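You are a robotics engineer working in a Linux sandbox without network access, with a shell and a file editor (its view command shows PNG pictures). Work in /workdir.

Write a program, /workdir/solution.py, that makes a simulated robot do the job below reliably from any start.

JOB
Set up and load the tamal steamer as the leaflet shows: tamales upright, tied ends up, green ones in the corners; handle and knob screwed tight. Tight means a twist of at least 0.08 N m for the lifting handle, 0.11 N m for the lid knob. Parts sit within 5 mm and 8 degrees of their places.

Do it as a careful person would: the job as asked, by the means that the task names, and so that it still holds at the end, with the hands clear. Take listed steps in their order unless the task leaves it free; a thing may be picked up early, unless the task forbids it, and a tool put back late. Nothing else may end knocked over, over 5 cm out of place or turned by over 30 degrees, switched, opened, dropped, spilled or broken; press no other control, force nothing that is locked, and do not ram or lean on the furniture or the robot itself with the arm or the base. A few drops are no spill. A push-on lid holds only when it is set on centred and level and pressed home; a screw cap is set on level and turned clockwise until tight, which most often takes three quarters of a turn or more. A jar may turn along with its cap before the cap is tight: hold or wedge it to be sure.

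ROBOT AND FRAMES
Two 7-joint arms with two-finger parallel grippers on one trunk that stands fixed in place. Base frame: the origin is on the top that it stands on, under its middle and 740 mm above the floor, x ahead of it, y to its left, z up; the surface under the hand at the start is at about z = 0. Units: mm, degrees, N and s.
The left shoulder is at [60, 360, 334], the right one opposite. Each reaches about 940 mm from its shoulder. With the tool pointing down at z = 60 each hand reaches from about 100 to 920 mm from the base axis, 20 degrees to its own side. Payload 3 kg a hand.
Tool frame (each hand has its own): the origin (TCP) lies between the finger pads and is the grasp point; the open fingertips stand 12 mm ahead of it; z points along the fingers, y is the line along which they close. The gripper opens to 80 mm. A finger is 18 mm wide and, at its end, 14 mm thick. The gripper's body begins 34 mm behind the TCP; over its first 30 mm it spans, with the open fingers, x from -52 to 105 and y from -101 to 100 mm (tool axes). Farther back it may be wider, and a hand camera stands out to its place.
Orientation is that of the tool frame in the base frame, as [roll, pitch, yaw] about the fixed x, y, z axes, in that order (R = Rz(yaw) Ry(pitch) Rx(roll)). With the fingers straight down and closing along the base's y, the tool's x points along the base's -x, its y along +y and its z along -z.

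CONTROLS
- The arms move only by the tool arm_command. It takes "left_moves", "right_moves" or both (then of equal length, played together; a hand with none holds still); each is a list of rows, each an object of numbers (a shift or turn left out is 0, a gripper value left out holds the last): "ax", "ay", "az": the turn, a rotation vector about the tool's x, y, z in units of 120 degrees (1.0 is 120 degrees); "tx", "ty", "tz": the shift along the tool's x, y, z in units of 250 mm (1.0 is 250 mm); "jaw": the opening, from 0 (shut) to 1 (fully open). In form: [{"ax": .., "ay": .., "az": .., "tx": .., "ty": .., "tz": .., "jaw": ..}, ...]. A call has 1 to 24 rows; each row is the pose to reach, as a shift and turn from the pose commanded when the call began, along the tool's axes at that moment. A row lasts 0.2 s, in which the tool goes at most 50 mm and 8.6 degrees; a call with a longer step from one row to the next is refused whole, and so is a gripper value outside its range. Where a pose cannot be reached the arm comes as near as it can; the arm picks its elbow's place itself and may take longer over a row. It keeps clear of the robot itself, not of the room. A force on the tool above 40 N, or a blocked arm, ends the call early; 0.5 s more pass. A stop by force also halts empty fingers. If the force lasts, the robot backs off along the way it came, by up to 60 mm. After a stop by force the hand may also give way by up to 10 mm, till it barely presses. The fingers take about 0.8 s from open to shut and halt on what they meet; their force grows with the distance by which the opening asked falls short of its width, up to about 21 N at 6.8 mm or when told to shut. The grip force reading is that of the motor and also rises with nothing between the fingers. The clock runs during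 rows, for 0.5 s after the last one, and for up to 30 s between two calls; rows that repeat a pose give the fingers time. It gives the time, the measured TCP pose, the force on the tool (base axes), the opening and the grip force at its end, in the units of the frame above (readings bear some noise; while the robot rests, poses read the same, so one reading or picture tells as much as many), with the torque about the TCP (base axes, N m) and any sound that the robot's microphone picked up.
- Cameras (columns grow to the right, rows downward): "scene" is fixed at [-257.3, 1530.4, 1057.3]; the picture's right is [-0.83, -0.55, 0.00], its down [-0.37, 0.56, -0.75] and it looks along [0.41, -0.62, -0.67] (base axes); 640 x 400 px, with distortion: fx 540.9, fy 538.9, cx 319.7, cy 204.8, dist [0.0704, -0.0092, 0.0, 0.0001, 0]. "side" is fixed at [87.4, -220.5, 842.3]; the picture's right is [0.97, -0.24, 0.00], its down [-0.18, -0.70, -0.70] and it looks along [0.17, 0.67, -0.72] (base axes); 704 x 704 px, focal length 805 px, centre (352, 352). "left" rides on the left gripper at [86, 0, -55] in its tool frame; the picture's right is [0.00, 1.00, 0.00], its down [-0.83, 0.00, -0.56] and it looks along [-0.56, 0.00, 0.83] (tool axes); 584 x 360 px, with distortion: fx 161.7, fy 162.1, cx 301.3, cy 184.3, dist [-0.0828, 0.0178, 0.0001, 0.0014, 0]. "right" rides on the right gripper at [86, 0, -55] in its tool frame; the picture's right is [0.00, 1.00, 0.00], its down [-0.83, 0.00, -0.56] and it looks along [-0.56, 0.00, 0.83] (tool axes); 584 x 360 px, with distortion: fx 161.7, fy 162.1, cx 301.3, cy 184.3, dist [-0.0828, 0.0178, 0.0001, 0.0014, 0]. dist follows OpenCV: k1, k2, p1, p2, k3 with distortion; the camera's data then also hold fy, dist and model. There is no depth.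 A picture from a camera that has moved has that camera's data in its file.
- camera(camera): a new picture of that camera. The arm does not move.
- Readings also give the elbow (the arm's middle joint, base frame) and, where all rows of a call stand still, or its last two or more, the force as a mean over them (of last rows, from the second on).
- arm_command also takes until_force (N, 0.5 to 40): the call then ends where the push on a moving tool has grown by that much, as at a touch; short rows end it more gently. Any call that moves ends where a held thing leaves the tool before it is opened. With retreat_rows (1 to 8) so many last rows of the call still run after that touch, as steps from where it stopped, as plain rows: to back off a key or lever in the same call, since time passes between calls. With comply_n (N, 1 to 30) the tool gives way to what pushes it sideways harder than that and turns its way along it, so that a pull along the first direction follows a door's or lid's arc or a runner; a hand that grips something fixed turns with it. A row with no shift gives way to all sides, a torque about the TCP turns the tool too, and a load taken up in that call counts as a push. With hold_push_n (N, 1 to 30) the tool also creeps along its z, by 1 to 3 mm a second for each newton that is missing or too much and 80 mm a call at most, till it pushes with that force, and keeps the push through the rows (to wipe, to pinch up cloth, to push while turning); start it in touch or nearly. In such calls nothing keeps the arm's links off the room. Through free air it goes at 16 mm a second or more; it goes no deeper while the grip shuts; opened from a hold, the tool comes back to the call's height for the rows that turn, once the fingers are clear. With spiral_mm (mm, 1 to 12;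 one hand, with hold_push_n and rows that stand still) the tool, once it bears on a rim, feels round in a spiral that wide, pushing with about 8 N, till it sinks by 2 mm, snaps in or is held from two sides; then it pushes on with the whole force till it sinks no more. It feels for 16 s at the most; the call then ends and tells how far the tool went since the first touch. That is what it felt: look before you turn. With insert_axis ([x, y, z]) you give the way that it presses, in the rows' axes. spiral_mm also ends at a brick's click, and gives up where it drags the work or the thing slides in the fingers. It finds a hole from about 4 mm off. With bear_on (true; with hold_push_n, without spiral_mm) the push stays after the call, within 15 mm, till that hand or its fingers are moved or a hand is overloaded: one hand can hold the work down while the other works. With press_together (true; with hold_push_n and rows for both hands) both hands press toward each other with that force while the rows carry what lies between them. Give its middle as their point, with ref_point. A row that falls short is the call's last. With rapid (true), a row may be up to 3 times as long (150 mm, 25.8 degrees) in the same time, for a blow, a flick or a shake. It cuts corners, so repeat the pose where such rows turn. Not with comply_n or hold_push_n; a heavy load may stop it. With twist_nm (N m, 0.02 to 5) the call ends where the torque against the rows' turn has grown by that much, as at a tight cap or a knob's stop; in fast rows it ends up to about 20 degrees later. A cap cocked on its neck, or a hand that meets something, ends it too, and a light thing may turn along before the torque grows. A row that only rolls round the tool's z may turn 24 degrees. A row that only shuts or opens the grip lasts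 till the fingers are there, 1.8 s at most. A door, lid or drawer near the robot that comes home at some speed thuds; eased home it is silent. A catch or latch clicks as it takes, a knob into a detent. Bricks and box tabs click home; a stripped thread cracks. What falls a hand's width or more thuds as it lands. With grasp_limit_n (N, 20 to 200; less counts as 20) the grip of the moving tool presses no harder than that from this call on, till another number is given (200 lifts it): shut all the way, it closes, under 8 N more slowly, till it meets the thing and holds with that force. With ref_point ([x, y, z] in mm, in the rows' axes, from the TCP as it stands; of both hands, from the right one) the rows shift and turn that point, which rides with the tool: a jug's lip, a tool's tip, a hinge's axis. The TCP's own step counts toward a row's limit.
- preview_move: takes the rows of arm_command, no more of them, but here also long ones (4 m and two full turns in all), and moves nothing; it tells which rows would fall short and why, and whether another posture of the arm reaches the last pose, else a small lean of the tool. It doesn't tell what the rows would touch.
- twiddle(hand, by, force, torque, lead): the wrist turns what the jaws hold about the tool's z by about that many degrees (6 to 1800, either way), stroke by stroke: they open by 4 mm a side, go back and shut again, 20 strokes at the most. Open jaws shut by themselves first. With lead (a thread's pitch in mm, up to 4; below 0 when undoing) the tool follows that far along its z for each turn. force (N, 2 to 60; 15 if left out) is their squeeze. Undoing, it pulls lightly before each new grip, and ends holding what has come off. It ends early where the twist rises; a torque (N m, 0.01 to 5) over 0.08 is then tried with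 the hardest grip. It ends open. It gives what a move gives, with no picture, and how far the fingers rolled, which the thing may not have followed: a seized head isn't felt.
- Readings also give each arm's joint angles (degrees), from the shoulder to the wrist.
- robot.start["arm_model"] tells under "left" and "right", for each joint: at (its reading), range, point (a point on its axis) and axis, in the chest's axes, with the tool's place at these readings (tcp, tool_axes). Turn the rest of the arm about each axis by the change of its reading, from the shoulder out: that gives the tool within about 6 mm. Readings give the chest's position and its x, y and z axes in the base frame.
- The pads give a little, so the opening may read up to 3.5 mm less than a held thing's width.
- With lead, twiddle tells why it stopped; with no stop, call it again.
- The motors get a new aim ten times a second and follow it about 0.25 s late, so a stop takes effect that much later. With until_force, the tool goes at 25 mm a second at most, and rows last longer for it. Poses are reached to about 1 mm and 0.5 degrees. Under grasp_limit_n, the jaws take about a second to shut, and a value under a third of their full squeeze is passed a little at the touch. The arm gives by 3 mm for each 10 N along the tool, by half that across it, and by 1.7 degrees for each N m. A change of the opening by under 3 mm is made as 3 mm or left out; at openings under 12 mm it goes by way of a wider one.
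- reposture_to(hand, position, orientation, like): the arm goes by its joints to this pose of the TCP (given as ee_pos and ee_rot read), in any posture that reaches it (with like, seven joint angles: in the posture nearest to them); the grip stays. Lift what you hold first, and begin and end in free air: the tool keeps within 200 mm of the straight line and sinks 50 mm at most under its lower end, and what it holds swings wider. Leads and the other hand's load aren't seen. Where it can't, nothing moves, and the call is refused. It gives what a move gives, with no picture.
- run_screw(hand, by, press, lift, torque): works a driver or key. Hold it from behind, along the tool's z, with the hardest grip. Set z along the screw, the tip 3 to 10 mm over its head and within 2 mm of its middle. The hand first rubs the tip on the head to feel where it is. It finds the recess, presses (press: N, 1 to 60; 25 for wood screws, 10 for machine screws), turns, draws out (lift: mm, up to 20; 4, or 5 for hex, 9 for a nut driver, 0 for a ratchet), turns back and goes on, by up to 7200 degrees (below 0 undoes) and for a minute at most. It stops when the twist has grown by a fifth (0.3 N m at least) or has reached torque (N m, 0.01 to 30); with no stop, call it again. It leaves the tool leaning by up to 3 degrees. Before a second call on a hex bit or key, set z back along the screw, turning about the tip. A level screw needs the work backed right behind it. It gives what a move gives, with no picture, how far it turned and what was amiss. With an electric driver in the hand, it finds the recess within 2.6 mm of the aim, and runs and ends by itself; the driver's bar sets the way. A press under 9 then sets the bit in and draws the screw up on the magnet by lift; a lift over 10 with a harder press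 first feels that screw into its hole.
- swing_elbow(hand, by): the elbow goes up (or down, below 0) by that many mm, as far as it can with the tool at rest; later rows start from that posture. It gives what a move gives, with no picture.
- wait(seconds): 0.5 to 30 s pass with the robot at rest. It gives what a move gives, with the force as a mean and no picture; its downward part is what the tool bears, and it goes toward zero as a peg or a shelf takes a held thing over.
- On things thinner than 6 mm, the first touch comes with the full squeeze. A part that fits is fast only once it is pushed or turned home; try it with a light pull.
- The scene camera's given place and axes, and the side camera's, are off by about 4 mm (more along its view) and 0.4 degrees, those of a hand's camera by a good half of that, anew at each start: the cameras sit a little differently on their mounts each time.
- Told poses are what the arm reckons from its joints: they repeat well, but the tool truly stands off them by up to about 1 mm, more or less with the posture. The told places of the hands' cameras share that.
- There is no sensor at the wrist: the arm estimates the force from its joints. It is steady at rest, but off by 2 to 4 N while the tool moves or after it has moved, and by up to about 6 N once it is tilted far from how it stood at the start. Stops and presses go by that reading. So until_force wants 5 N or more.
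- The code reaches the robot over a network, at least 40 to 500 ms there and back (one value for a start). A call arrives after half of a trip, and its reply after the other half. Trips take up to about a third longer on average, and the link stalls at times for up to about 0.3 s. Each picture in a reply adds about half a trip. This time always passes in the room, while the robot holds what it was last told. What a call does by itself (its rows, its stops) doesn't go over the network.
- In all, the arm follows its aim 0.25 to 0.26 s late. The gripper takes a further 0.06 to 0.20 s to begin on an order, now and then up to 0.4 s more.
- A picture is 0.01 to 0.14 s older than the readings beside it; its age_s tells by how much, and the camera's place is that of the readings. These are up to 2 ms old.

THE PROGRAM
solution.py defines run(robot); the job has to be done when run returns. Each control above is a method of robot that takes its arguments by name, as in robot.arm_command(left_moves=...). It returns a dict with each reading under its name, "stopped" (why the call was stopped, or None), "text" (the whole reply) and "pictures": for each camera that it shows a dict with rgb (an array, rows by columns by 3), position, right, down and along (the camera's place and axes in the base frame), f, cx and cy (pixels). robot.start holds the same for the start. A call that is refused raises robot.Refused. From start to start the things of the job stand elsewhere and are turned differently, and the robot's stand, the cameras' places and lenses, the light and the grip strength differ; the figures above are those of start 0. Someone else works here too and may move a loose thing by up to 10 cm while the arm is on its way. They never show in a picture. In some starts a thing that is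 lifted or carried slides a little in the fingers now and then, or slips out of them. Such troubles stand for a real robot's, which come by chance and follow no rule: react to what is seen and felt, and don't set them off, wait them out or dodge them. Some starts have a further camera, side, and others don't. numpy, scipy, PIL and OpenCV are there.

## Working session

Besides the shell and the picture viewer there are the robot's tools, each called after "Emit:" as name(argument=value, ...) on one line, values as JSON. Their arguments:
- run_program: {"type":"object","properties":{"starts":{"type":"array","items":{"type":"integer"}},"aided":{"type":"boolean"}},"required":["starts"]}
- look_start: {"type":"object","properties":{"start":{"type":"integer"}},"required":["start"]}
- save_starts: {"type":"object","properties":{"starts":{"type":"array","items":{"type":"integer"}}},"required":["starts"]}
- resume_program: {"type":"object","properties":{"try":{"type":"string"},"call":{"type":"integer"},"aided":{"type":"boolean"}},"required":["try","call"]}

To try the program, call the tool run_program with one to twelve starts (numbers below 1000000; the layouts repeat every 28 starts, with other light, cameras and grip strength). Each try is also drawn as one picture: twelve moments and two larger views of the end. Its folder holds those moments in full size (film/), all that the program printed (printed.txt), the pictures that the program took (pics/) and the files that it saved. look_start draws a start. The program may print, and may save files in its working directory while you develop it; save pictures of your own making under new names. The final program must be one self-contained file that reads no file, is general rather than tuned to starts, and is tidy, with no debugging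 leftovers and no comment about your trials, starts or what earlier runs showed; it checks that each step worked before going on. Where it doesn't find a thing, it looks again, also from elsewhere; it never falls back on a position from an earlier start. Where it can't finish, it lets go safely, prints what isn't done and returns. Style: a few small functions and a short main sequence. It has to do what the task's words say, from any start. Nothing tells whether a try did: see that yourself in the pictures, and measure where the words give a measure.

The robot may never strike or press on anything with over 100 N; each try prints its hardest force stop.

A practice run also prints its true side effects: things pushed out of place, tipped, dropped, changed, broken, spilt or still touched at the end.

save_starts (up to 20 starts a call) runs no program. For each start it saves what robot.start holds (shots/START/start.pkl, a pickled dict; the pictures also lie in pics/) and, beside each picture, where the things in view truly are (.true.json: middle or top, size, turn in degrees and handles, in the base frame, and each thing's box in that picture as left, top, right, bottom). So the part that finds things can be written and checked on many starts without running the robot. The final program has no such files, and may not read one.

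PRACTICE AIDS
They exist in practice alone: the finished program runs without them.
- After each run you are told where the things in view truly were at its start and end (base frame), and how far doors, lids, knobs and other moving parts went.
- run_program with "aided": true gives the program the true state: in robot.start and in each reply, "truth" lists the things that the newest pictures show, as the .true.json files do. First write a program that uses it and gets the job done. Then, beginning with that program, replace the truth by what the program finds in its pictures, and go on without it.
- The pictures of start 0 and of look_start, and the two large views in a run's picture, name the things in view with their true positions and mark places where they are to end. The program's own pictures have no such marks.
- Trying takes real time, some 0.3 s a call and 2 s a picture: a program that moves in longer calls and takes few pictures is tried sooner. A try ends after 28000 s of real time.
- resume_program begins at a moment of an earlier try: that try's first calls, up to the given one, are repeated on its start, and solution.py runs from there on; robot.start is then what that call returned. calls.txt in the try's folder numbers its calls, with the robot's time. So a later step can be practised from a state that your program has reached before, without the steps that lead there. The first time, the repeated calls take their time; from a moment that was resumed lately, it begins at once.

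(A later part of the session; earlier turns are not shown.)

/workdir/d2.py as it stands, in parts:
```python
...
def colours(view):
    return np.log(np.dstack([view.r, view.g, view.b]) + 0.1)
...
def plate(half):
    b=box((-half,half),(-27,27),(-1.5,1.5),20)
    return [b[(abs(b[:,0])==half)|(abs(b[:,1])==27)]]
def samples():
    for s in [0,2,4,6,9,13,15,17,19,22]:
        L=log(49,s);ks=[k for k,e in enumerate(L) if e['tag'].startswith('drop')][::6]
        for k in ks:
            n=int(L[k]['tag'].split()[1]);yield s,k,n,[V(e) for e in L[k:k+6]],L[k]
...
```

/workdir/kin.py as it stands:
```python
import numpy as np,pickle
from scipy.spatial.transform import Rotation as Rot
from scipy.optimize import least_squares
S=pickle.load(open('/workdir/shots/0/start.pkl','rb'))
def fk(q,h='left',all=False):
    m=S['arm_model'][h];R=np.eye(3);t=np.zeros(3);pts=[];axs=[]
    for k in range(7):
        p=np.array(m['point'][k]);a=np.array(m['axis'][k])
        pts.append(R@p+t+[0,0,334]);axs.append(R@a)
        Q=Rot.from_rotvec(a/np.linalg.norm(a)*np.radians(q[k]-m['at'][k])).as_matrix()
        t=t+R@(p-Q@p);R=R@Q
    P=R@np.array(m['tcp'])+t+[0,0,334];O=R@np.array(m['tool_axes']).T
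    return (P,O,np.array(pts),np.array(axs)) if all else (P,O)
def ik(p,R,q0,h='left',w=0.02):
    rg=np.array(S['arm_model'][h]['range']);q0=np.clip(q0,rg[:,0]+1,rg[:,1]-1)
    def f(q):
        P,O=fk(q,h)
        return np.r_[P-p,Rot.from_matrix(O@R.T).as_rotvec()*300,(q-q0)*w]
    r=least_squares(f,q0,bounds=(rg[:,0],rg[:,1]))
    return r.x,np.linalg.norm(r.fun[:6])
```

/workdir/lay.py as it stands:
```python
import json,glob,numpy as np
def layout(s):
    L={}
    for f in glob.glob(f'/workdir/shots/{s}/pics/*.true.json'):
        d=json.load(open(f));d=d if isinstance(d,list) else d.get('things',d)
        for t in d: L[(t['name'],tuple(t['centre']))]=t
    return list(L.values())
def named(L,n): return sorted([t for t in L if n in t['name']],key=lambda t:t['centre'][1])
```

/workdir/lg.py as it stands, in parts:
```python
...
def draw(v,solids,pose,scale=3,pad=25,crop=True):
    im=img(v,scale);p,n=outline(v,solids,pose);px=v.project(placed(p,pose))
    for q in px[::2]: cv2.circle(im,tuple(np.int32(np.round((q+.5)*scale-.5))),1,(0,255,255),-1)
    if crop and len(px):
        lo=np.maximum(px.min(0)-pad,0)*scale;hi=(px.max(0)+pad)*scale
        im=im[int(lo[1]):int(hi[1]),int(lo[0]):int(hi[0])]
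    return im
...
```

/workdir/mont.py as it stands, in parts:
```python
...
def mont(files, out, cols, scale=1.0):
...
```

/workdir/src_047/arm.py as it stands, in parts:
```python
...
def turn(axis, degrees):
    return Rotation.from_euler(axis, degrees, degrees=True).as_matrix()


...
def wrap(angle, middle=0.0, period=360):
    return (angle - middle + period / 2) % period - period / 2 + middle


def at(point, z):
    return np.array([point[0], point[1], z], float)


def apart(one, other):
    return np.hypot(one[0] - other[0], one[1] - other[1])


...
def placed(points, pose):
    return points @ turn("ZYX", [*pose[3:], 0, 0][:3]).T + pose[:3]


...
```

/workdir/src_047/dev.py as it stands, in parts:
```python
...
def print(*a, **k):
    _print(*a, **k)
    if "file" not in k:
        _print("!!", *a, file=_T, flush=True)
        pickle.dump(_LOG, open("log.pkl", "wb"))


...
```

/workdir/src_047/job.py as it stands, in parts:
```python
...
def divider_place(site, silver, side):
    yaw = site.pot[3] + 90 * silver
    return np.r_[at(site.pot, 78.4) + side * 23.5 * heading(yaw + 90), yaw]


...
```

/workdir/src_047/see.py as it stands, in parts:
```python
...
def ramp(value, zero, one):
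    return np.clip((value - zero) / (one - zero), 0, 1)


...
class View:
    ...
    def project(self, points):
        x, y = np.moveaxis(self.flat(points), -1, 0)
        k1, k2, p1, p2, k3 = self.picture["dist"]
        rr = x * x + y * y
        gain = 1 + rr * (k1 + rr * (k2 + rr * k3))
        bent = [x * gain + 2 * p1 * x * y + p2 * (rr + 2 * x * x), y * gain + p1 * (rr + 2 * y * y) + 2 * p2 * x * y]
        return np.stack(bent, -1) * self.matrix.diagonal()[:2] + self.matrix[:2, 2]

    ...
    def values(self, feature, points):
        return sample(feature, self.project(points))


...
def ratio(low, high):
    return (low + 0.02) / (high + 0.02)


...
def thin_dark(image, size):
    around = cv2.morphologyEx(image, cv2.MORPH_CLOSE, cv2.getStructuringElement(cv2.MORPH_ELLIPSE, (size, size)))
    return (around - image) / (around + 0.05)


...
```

View /workdir/v/a.png

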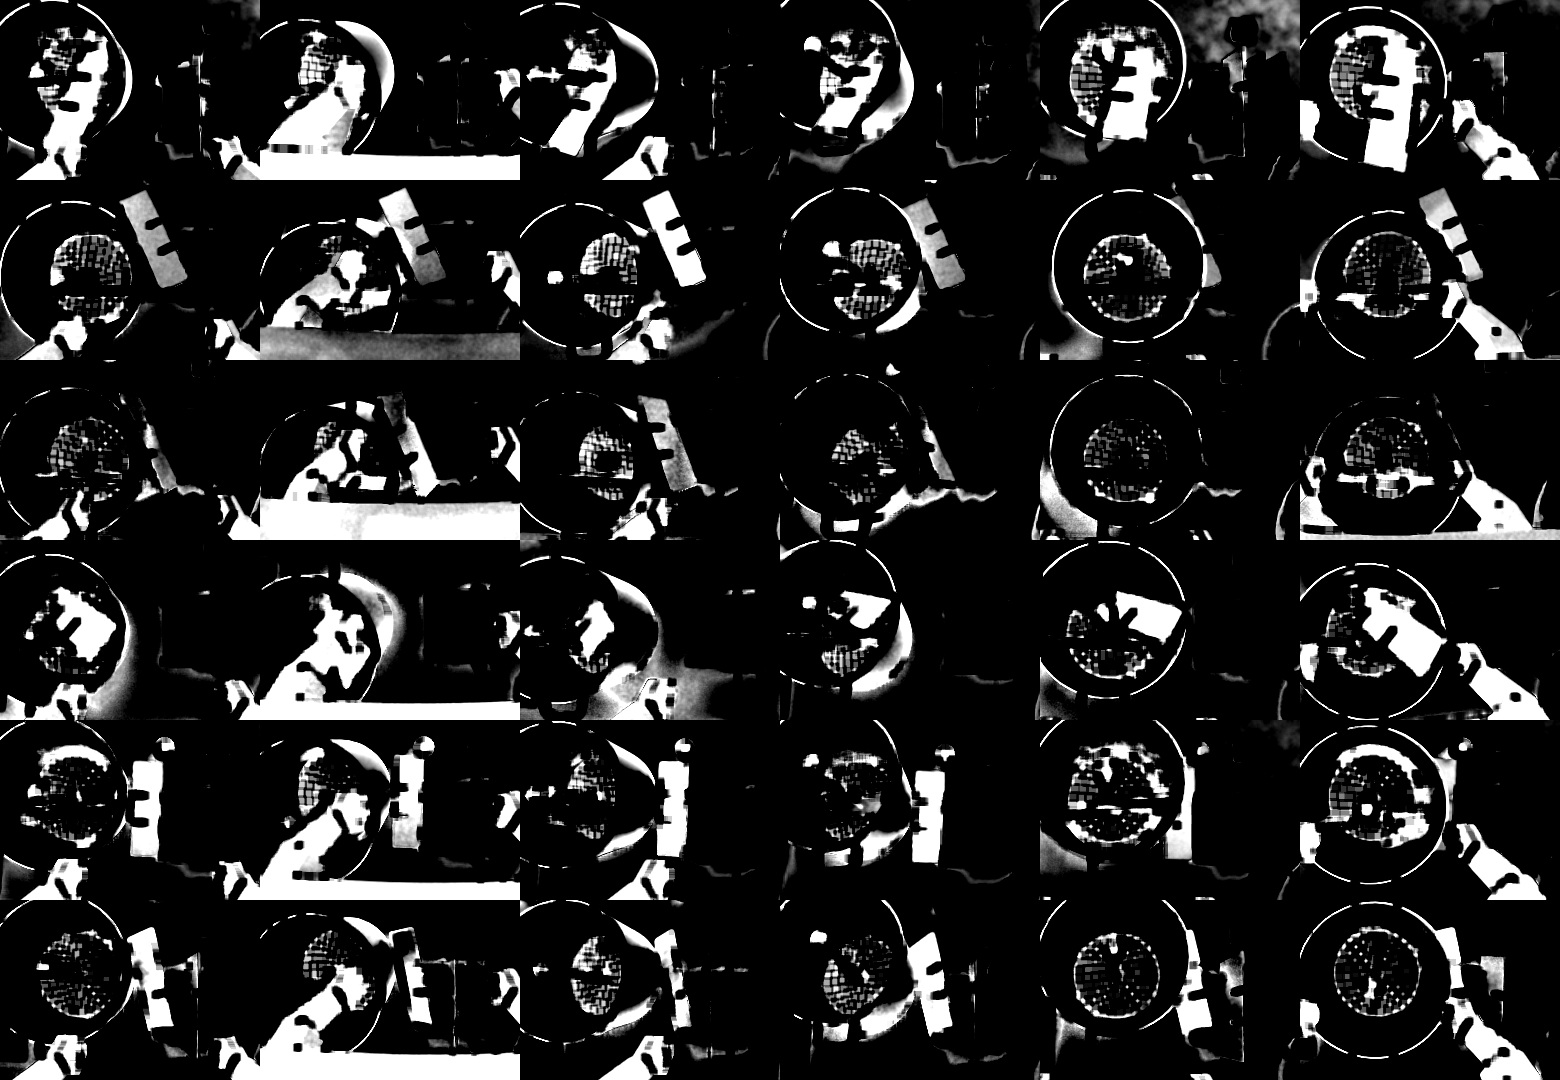

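```bash
cd /workdir && cat > d3.py <<'E'
from d2 import *
def silvery(view):
    tint = cv2.blur(ratio(view.b, view.r), (3, 3))
    return np.maximum(ramp(tint, 1.02, 1.1), ramp(view.g, 0.55, 0.4)) * ramp(tint, 0.75, 0.9) * ramp(tint, 3.0, 2.2)
def plate_probes(half,slot):
    along=np.linspace(-half+6,half-6,8);P=[[x,27*s,0,0,s,0] for x in along for s in (1,-1)]+[[half*s,y,0,s,0,0] for y in (-18,-6,6,18) for s in (1,-1)]
    return np.array(P,float)
def hidden(view, points, pot):
    share = (98 - points[..., 2:]) / (view.place[2] - points[..., 2:])
    inside = [np.linalg.norm((p - pot[:3])[..., :2], axis=-1) < 93 for p in (points, points + share * (view.place - points))]
    return (share[..., 0] > 0) & (inside[0] != inside[1])
def search(views, colour, probes, near, pot, seed=0, avoid=()):
    rng = np.random.default_rng(seed)
    layers = [np.dstack([colours(view), colour(view)]) for view in views]
    def score(poses, margin):
        axes = turn("ZYX", poses[:, 3:]).transpose(0, 2, 1)
        points, out = probes[:, :3] @ axes + poses[:, None, :3], margin * probes[:, 3:] @ axes
        total, count = 0, 0
        for view, layer in zip(views, layers):
            inner, outer = view.values(layer, points - out), view.values(layer, points + out)
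            seen = view.values(view.free, points) * ~hidden(view, points, pot)
            step = np.tanh(3 * np.linalg.norm((inner - outer)[..., :3], axis=2))
            total, count = total + seen * inner[..., 3] * (1 - outer[..., 3] + step), count + seen
        return (total / (count + 1)).mean(1) / 2 + 0.02 * np.minimum(points[..., 2].min(1), 0) - sum((np.linalg.norm(poses[:,:3]-a,axis=1)<25)*(abs(np.cos(np.radians(poses[:,5])))<0.35) for a in avoid)
    poses = at(near, 55).tolist() + [0, 0, 0] + rng.uniform(-1, 1, (12000, 6)) * [150, 150, 55, 180, 35, 90]
    for margin, keep in zip(np.geomspace(12, 1.5, 24), np.geomspace(500, 8, 24).astype(int)):
        scores = score(poses, margin)
        if len(poses)<12000:
            b=scores.reshape(n,-1).argmax(0); idx=b*(len(poses)//n)+np.arange(len(b)); poses,scores=poses[idx],scores[idx]
        order=np.argsort(-scores)[:keep];poses,scores=poses[order],scores[order];best=poses[0],scores[0]
        n=max(6,800//keep)
        poses=(poses+rng.normal(size=(n,len(poses),6))*margin*np.linspace(0,1.2,n)[:,None,None]).reshape(-1,6)
    return best
if __name__=='__main__':
  ims=[]
  for s,k,n,views,e in samples():
    site=e['site'];half=84.5 if n<2 else 76;t0=time.time()
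    avoid=[placed(np.array([0,y,33.]),site['stand']) for y in (-85,-51,-17,17)[n+1:]]+[at(divider_place(SimpleNamespace(**site),j<2,(-1,1)[j%2]),51) for j in range(n)]
    pose,sc=search(views,silvery if n<2 else red,plate_probes(half,1),(site['pot'][:2]+site['stand'][:2])/2,site['pot'],avoid=avoid)
    T=min([t for t in e['truth'] if ('silver' if n<2 else 'red') in t['name']],key=lambda t:np.linalg.norm(pose[:3]-t['centre']))
    nz=turn('ZYX',pose[3:])[2]
    print(s,k,n,pose.round(0),round(sc,2),'err',(pose[:3]-T['centre']).round(0),round(wrap(pose[3]-T['yaw'],0,180)),'tilt',round(np.degrees(np.arccos(abs(nz[1])))),T['tilt'],f'{time.time()-t0:.1f}s')
    im=draw(views[0 if apart(pose,site['pot'])>90 else 4],plate(half),pose,2,30);ims.append(cv2.resize(im,(260,260)))
  mont(ims,'v/a.png',7)
E
python3 d3.py
```

```text
0 22 2 [384. 710.  25.  11.  -0.   1.] 0.59 err [-0. -1.  1.] 0 tilt 89 90 1.4s
0 29 3 [338. 747.  26. 179.   3.   1.] 0.54 err [0. 1. 1.] 0 tilt 89 90 1.4s
2 22 2 [388. 659.  16. -55.   3.  26.] 0.54 err [ 1.  1. -1.] 0 tilt 64 116 1.4s
2 29 3 [388. 659.  17. 125.  -4. -26.] 0.55 err [ 1.  1. -0.] 0 tilt 64 116 1.3s
4 18 0 [319. 568.  68. 167.  26. -11.] 0.41 err [-1.  1. -0.] -1 tilt 80 101 1.4s
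4 37 2 [287. 565.  58.  20. -16. -26.] 0.45 err [2. 2. 2.] 2 tilt 65 65 1.5s
6 20 1 [ 362.  604.   28. -153.    2.   15.] 0.31 err [-16.  17. -23.] -63 tilt 75 0 1.5s
6 29 3 [348. 643. 100.  -0.   0.  -4.] 0.6 err [ 2. -1. -0.] 0 tilt 86 90 1.4s
9 47 1 [ 363.  577.   44. -110.   21.    4.] 0.29 err [-29.   1.  -7.] -18 tilt 86 0 1.4s
9 54 2 [356. 627. 100. 180.   0.   3.] 0.58 err [ 0.  0. -0.] 1 tilt 87 90 1.4s
13 22 2 [305. 596.  83.  -3.   1.  92.] 0.37 err [2. 2. 5.] 0 tilt 3 0 1.4s
13 29 3 [323. 698.  23. -30.   1.  -1.] 0.6 err [ 1. -1. -1.] 0 tilt 89 90 1.4s
15 27 2 [400. 663.  12.  -3.  -0.  26.] 0.53 err [-0.  3. -1.] 1 tilt 64 63 1.4s
15 34 3 [371. 666.  16. -10.   1.  23.] 0.47 err [ 0.  3. -1.] 1 tilt 67 116 1.4s
17 22 1 [ 315.  552.   63. -125.   33.    5.] 0.31 err [ 1.  4. -2.] -2 tilt 86 81 1.4s
17 29 2 [ 377.  651.    5. -185.   -1.   -8.] 0.71 err [0. 0. 0.] 0 tilt 82 96 1.4s
19 20 1 [316. 704.   5.  -1.  -1.  -7.] 0.34 err [1. 0. 3.] 1 tilt 83 90 1.3s
19 29 3 [340. 767.  23. 180.  -0.  -3.] 0.66 err [ 1. -0. -1.] 0 tilt 87 90 1.4s
22 18 0 [245. 573.  66.  21.  14. -13.] 0.29 err [-52. -96.  50.] 9 tilt 78 58 1.4s
22 27 2 [302. 652.  41. 173.  -4.  61.] 0.5 err [ 0. -1.  1.] 0 tilt 29 27 1.4s
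```

```bash
cd /workdir && cat > d4.py <<'E'
from d3 import *
def mk(a,b,c,d):
  def silvery(view):
    tint = cv2.blur(ratio(view.b, view.r), (3, 3))
    plain = np.maximum(ramp(tint, 1.02, 1.07), ramp(view.g, 0.65, 0.5)) * ramp(tint, 0.75, 0.9) * ramp(tint, 3.0, 2.2)
    holes = cv2.morphologyEx(np.float32(thin_dark(view.g, 5) > a), cv2.MORPH_CLOSE, np.ones((b, b)))
    return plain * (1 - cv2.morphologyEx(holes, cv2.MORPH_OPEN, np.ones((c, c))))
  return silvery
SS=[x for x in samples() if x[2]<2]
for par in [(0.08,11,11,0),(0.12,13,13,0),(0.05,11,11,0)]:
  f=mk(*par);print(par);ims=[]
  for s,k,n,views,e in SS:
    site=e['site'];out=[]
    avoid=[placed(np.array([0,y,33.]),site['stand']) for y in (-85,-51,-17,17)[n+1:]]+[at(divider_place(SimpleNamespace(**site),j<2,(-1,1)[j%2]),51) for j in range(n)]
    T=max([t for t in e['truth'] if 'silver' in t['name']],key=lambda t:t['tilt'])
    for seed in range(3):
        pose,sc=search(views,f,plate_probes(84.5,1),(site['pot'][:2]+site['stand'][:2])/2,site['pot'],seed,avoid=avoid)
        out.append(f"{sc:.2f} {(pose[:3]-T['centre']).round(0)} {np.degrees(np.arccos(abs(turn('ZYX',pose[3:])[2,1]))):.0f}")
    print(s,k,T['tilt'],*out,sep=' | ')
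    for v in views:
                c=np.int32(v.project(at((e['site']['pot'][:2]+e['site']['stand'][:2])/2-[0,30],30)))
                im=cv2.copyMakeBorder(cv2.cvtColor(np.uint8(255*f(v)),cv2.COLOR_GRAY2BGR),150,150,150,150,0);ims.append(im[c[1]+60:c[1]+240,c[0]+20:c[0]+280])
  if par[0]==0.08: mont(ims,'v/a.png',6)
E
python3 d4.py
```

```text
(0.08, 11, 11, 0)
4 | 18 | 101 | 0.40 [-0.  0. -1.] 80 | 0.40 [-0.  1. -1.] 81 | 0.39 [ 0. -0. -1.] 81
6 | 20 | 90 | 0.40 [ 2. -2. -1.] 87 | 0.40 [ 1. -2. -2.] 87 | 0.39 [ 1. -1. -0.] 87
9 | 47 | 35 | 0.23 [1. 2. 0.] 34 | 0.21 [ 155. -116.   49.] 71 | 0.21 [158. -18.  43.] 72
17 | 22 | 81 | 0.26 [1. 2. 4.] 78 | 0.28 [1. 1. 1.] 81 | 0.26 [22. 34. 24.] 87
19 | 20 | 90 | 0.43 [ 0. -0. -0.] 87 | 0.43 [-0.  0.  1.] 85 | 0.43 [ 0. -1.  1.] 86
22 | 18 | 58 | 0.43 [-2. -1.  1.] 58 | 0.36 [-2. -1.  1.] 53 | 0.29 [-1. -5. 11.] 89
(0.12, 13, 13, 0)
4 | 18 | 101 | 0.41 [-0.  0. -1.] 81 | 0.42 [-0.  0. -1.] 81 | 0.42 [-0.  1. -1.] 80
6 | 20 | 90 | 0.39 [ 1. -2. -1.] 89 | 0.39 [ 1. -2. -0.] 87 | 0.39 [ 2. -0. -1.] 84
9 | 47 | 35 | 0.22 [ 156. -110.   56.] 88 | 0.25 [ 1.  2. -1.] 37 | 0.22 [211.  11.  41.] 90
17 | 22 | 81 | 0.25 [ 5. 10. -7.] 85 | 0.25 [-0.  3. -6.] 88 | 0.24 [ 1.  8. -5.] 88
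19 | 20 | 90 | 0.47 [ 0. -0.  0.] 87 | 0.46 [ 0. -1.  1.] 85 | 0.46 [ 0. -0.  1.] 85
22 | 18 | 58 | 0.47 [-1. -2.  2.] 56 | 0.47 [-1. -1.  2.] 56 | 0.48 [-1. -1.  1.] 62
(0.05, 11, 11, 0)
4 | 18 | 101 | 0.29 [ 2.  0. -5.] 87 | 0.29 [ 2.  0. -5.] 87 | 0.30 [ 2.  1. -6.] 90
6 | 20 | 90 | 0.40 [ 1. -2. -1.] 86 | 0.40 [ 1. -2. -1.] 86 | 0.39 [ 1. -2. -3.] 88
9 | 47 | 35 | 0.19 [ 159. -141.   67.] 80 | 0.20 [215. -79.  35.] 89 | 0.16 [192.  30.  76.] 53
17 | 22 | 81 | 0.23 [73. 10. 12.] 73 | 0.24 [-21.   9.  29.] 89 | 0.23 [ 3.  9. -6.] 85
19 | 20 | 90 | 0.32 [ 1. -0.  2.] 90 | 0.36 [ 0. -1.  1.] 86 | 0.36 [ 0. -1.  0.] 90
22 | 18 | 58 | 0.17 [-119. -110.   85.] 64 | 0.22 [-2. -1. -0.] 65 | 0.18 [-111. -108.   79.] 61
```

```bash
cd /workdir && cat c4.py; grep -rn "preview" exp/*.py | head -5; grep -n "HAND\b" -r src | head
```

```text
from lg import *
from lay import *
import time
from kin import ik
for s in range(28):
    L=layout(s);p=named(L,'pot')[0];pot=np.r_[p['centre'][:2],0,p['yaw']+90]
    site=SimpleNamespace(pot=pot,leaflet=np.array([pot[0]+196,230,0]))
    T=[np.r_[t['centre'],t['yaw']+90,0,0] for t in named(L,'banana')+named(L,'corn')]
    choose_spot(site,T[:4]);o=[]
    for k,t in enumerate(T):
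        w=way_to_grip(site,t,T[k+1:])
        if w is None:
            t0=time.time()
            try: a,b,y,l=way_to_nudge(site,t,T[k+1:]);o.append(('N',(a-tuft(t)).round().tolist(),(b-a).round().tolist(),int(y),l,[(q.round().astype(int).tolist(),int(e)) for p in (a,b) for q,e in [ik(p,tool_axes(y,l),np.array([-bearing(p),0,0,150,0,60,y-bearing(p)]))]]))
            except Trouble: o.append('FAIL')
        else: o.append(w[1])
    print(s,[x for x in o if x!=30])
exp/e5.py:18:    print(robot.preview_move(left_moves=[{'tz': 0}])['text'][:300], file=f)
src/job.py:5:HAND = np.vstack([box((-32, 32), (-101, 101), (-100, -34), 12), box((-52, -32), (-20, 20), (-90, -38), 12),
src/job.py:230:    x, y, z = (pos + np.vstack([HAND, finger, finger * [1, -1, 1]]) @ axes.T).T
```

```bash
cd /workdir && wc -l src/*.py && cat src/arm.py
```

```text
  200 src/arm.py
   67 src/dev.py
  456 src/job.py
  406 src/see.py
 1129 total
"""Sets up and loads the tamal steamer with the left arm and the camera on its hand."""
from collections import namedtuple
from functools import partial
from itertools import product
from types import SimpleNamespace

import cv2
import numpy as np
from scipy.optimize import least_squares
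from scipy.spatial.transform import Rotation

UP = np.array([0.0, 0.0, 1.0])
SHOULDER = np.array([60.0, 360.0, 334.0])
CAMERA = np.array([86.0, 0.0, -55.0])
OVERHEAD = 34.0


class Trouble(Exception):
    pass


# Geometry. A pose is (x, y, z, yaw), with pitch and roll if need be; models are lists of convex solids, given by their corners.

def turn(axis, degrees):
    return Rotation.from_euler(axis, degrees, degrees=True).as_matrix()


def heading(yaw):
    return np.array([np.cos(np.radians(yaw)), np.sin(np.radians(yaw)), 0.0])


def bearing(point):
    return np.degrees(np.arctan2(point[1] - SHOULDER[1], point[0] - SHOULDER[0]))


def wrap(angle, middle=0.0, period=360):
    return (angle - middle + period / 2) % period - period / 2 + middle


def at(point, z):
    return np.array([point[0], point[1], z], float)


def apart(one, other):
    return np.hypot(one[0] - other[0], one[1] - other[1])


def tool_axes(yaw, lean):
    """Fingers down and closing across yaw; lean tips the wrist toward yaw, away from the camera's side."""
    return turn("z", yaw) @ turn("y", lean) @ np.diag([-1.0, 1.0, -1.0])


def overhead(camera, yaw):
    """The tool's pose and opening with which the hand camera looks straight down from that point."""
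    return np.asarray(camera, float) - tool_axes(yaw, OVERHEAD) @ CAMERA, yaw, OVERHEAD, 80


def placed(points, pose):
    return points @ turn("ZYX", [*pose[3:], 0, 0][:3]).T + pose[:3]


def circle(radius, z, count=48, depth=None):
    angle = np.arange(count) * 2 * np.pi / count
    return np.c_[radius * np.cos(angle), (depth or radius) * np.sin(angle), np.full(count, z)]


def lathe(*sections, count=48, flatten=1.0):
    return np.vstack([circle(flatten * radius, z, count, radius) for radius, z in sections])


def tube(one, other, radius):
    ball = lathe(*[(radius * np.cos(a), radius * np.sin(a)) for a in (-1.2, -0.6, 0, 0.6, 1.2)], count=12)
    return np.vstack([ball + one, ball + other])


def box(x, y, z, spacing=1000):
    ticks = [np.linspace(low, high, 2 + int((high - low) / spacing)) for low, high in (x, y, z)]
    return np.stack(np.meshgrid(*ticks), -1).reshape(-1, 3)


# Motion

class Arm:
    def __init__(self, robot, side):
        self.robot, self.side, self.reply = robot, side, robot.start
        self.yaw, self.mount, self.table = 0.0, np.zeros(6), np.full(3, 180.0)
        self.strength, self.taken_at, self.view = None, None, None
        self.adopt()

    def read(self, name):
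        return self.reply[f"{self.side}_{name}"]

    def measured(self):
        return np.array(self.read("ee_pos"), float), turn("xyz", self.read("ee_rot"))

    def adopt(self, yaw_near=None):
        """Takes the measured pose as the commanded one."""
        self.pos, self.rot = self.measured()
        self.goal = self.pos
        self.yaw = wrap(np.degrees(np.arctan2(-self.rot[0, 1], self.rot[1, 1])), self.yaw if yaw_near is None else yaw_near)
        self.lean = np.degrees(np.arctan2(self.rot[2, 0], -self.rot[2, 2]))

    def row(self, pos, rot):
        shift = self.rot.T @ (pos - self.pos) / 250
        twist = Rotation.from_matrix(self.rot.T @ rot).as_rotvec(degrees=True) / 120
        return dict(zip(("tx", "ty", "tz", "ax", "ay", "az"), map(float, [*shift, *twist])))

    def send(self, rows, **options):
        self.reply = self.robot.arm_command(**{f"{self.side}_moves": rows}, **options)
        stopped = self.reply["stopped"]
        if stopped:
            self.adopt()
            if "left the tool" in stopped:
                self.taken_at = None
                raise Trouble("it slipped out of the fingers")
        return stopped

    def arrive(self, waypoint):
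        """Checks that the waypoint was reached and corrects a share of the error with the next move."""
        self.goal, (self.yaw, self.lean) = waypoint[:3], waypoint[3:]
        pos, rot = self.measured()
        aimed = tool_axes(self.yaw, self.lean)
        gap = Rotation.from_matrix(aimed.T @ rot).as_rotvec(degrees=True)
        if np.linalg.norm(pos - self.goal) > 6 or np.linalg.norm(gap) > 3:
            self.adopt()
            raise Trouble("the arm fell short of a pose")
        self.pos = self.goal + 0.3 * (pos - self.goal)
        self.rot = aimed @ Rotation.from_rotvec(0.3 * gap, degrees=True).as_matrix()

    def move(self, pos=None, yaw=None, lean=None, jaw=None, step=40, **options):
        """A straight move. With until_force it tells whether it ended at a touch."""
        here = np.r_[self.goal, self.yaw, self.lean]
        way = np.r_[self.goal if pos is None else pos, self.yaw if yaw is None else yaw, self.lean if lean is None else lean] - here
        count = max(1, int(np.ceil(max(np.linalg.norm(way[:3]) / step, np.hypot(*way[3:]) / 7.5))))
        path = [here + way * (k + 1) / count for k in range(count)]
        for first in range(0, count, 24):
            part = path[first:first + 24]
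            rows = [self.row(p[:3], tool_axes(*p[3:])) for p in part]
            if jaw is not None:
                rows[0]["jaw"] = jaw / 80
            if self.send(rows, **options):
                if "until_force" in options:
                    return True
                raise Trouble("the hand met something on its way")
            self.arrive(part[-1])
        return False

    def rise(self, height):
        if self.goal[2] < height - 2:
            self.move(at(self.goal, height))

    def lower(self, pos, step=5, force=10):
        """A move that ends at a touch; a touch counts when it is felt twice."""
        for _ in range(2):
            if not self.move(pos, step=step, until_force=force):
                return

    def travel(self, pos, yaw=0.0, lean=0.0, jaw=None, above=210):
        """Up, across and down; a short way is taken directly."""
        if apart(pos, self.goal) > 30 or abs(yaw - self.yaw) > 30:
            self.rise(above)
            self.move(at(pos, max(above, pos[2])), yaw, lean, jaw)
        if np.linalg.norm(np.r_[pos - self.goal, yaw - self.yaw, lean - self.lean]) > 0.05:
            self.move(pos, yaw, lean, jaw)

    def straighten_elbow(self):
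        if abs(self.read("joint angles")[2]) > 35:
            self.rise(270)
            neutral = [-bearing(self.goal), 0, 0, 150, 0, 60, self.yaw - bearing(self.goal)]
            self.reply = self.robot.reposture_to(hand=self.side, position=self.read("ee_pos"), orientation=self.read("ee_rot"),
                                                 like=[float(angle) for angle in neutral])
            self.adopt()

    def jaws(self, opening, limit=200):
        self.send([{"jaw": opening / 80}], grasp_limit_n=limit)
        return self.read("gripper_width")

    def reach_round(self, pos, slack=2.5):
        """Goes down with the open fingers on either side of a thing."""
        self.lower(pos)
        if np.linalg.norm(self.goal - pos) > slack:
            raise Trouble("the fingers met something")

    def hold(self):
        self.taken_at = (self.goal, self.yaw, self.lean)

    def release(self, margin=10):
        self.taken_at = None
        self.jaws(min(80, self.read("gripper_width") + margin))

    def look(self):
        picture = self.robot.camera(camera=self.side)["pictures"][self.side]
        self.view = View(picture, self.measured(), self.read("gripper_width"), self.mount, self.table)
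        return self.view

    def look_down(self, camera, yaw=0.0, above=210):
        self.travel(*overhead(camera, yaw), above)
        return self.look()
```

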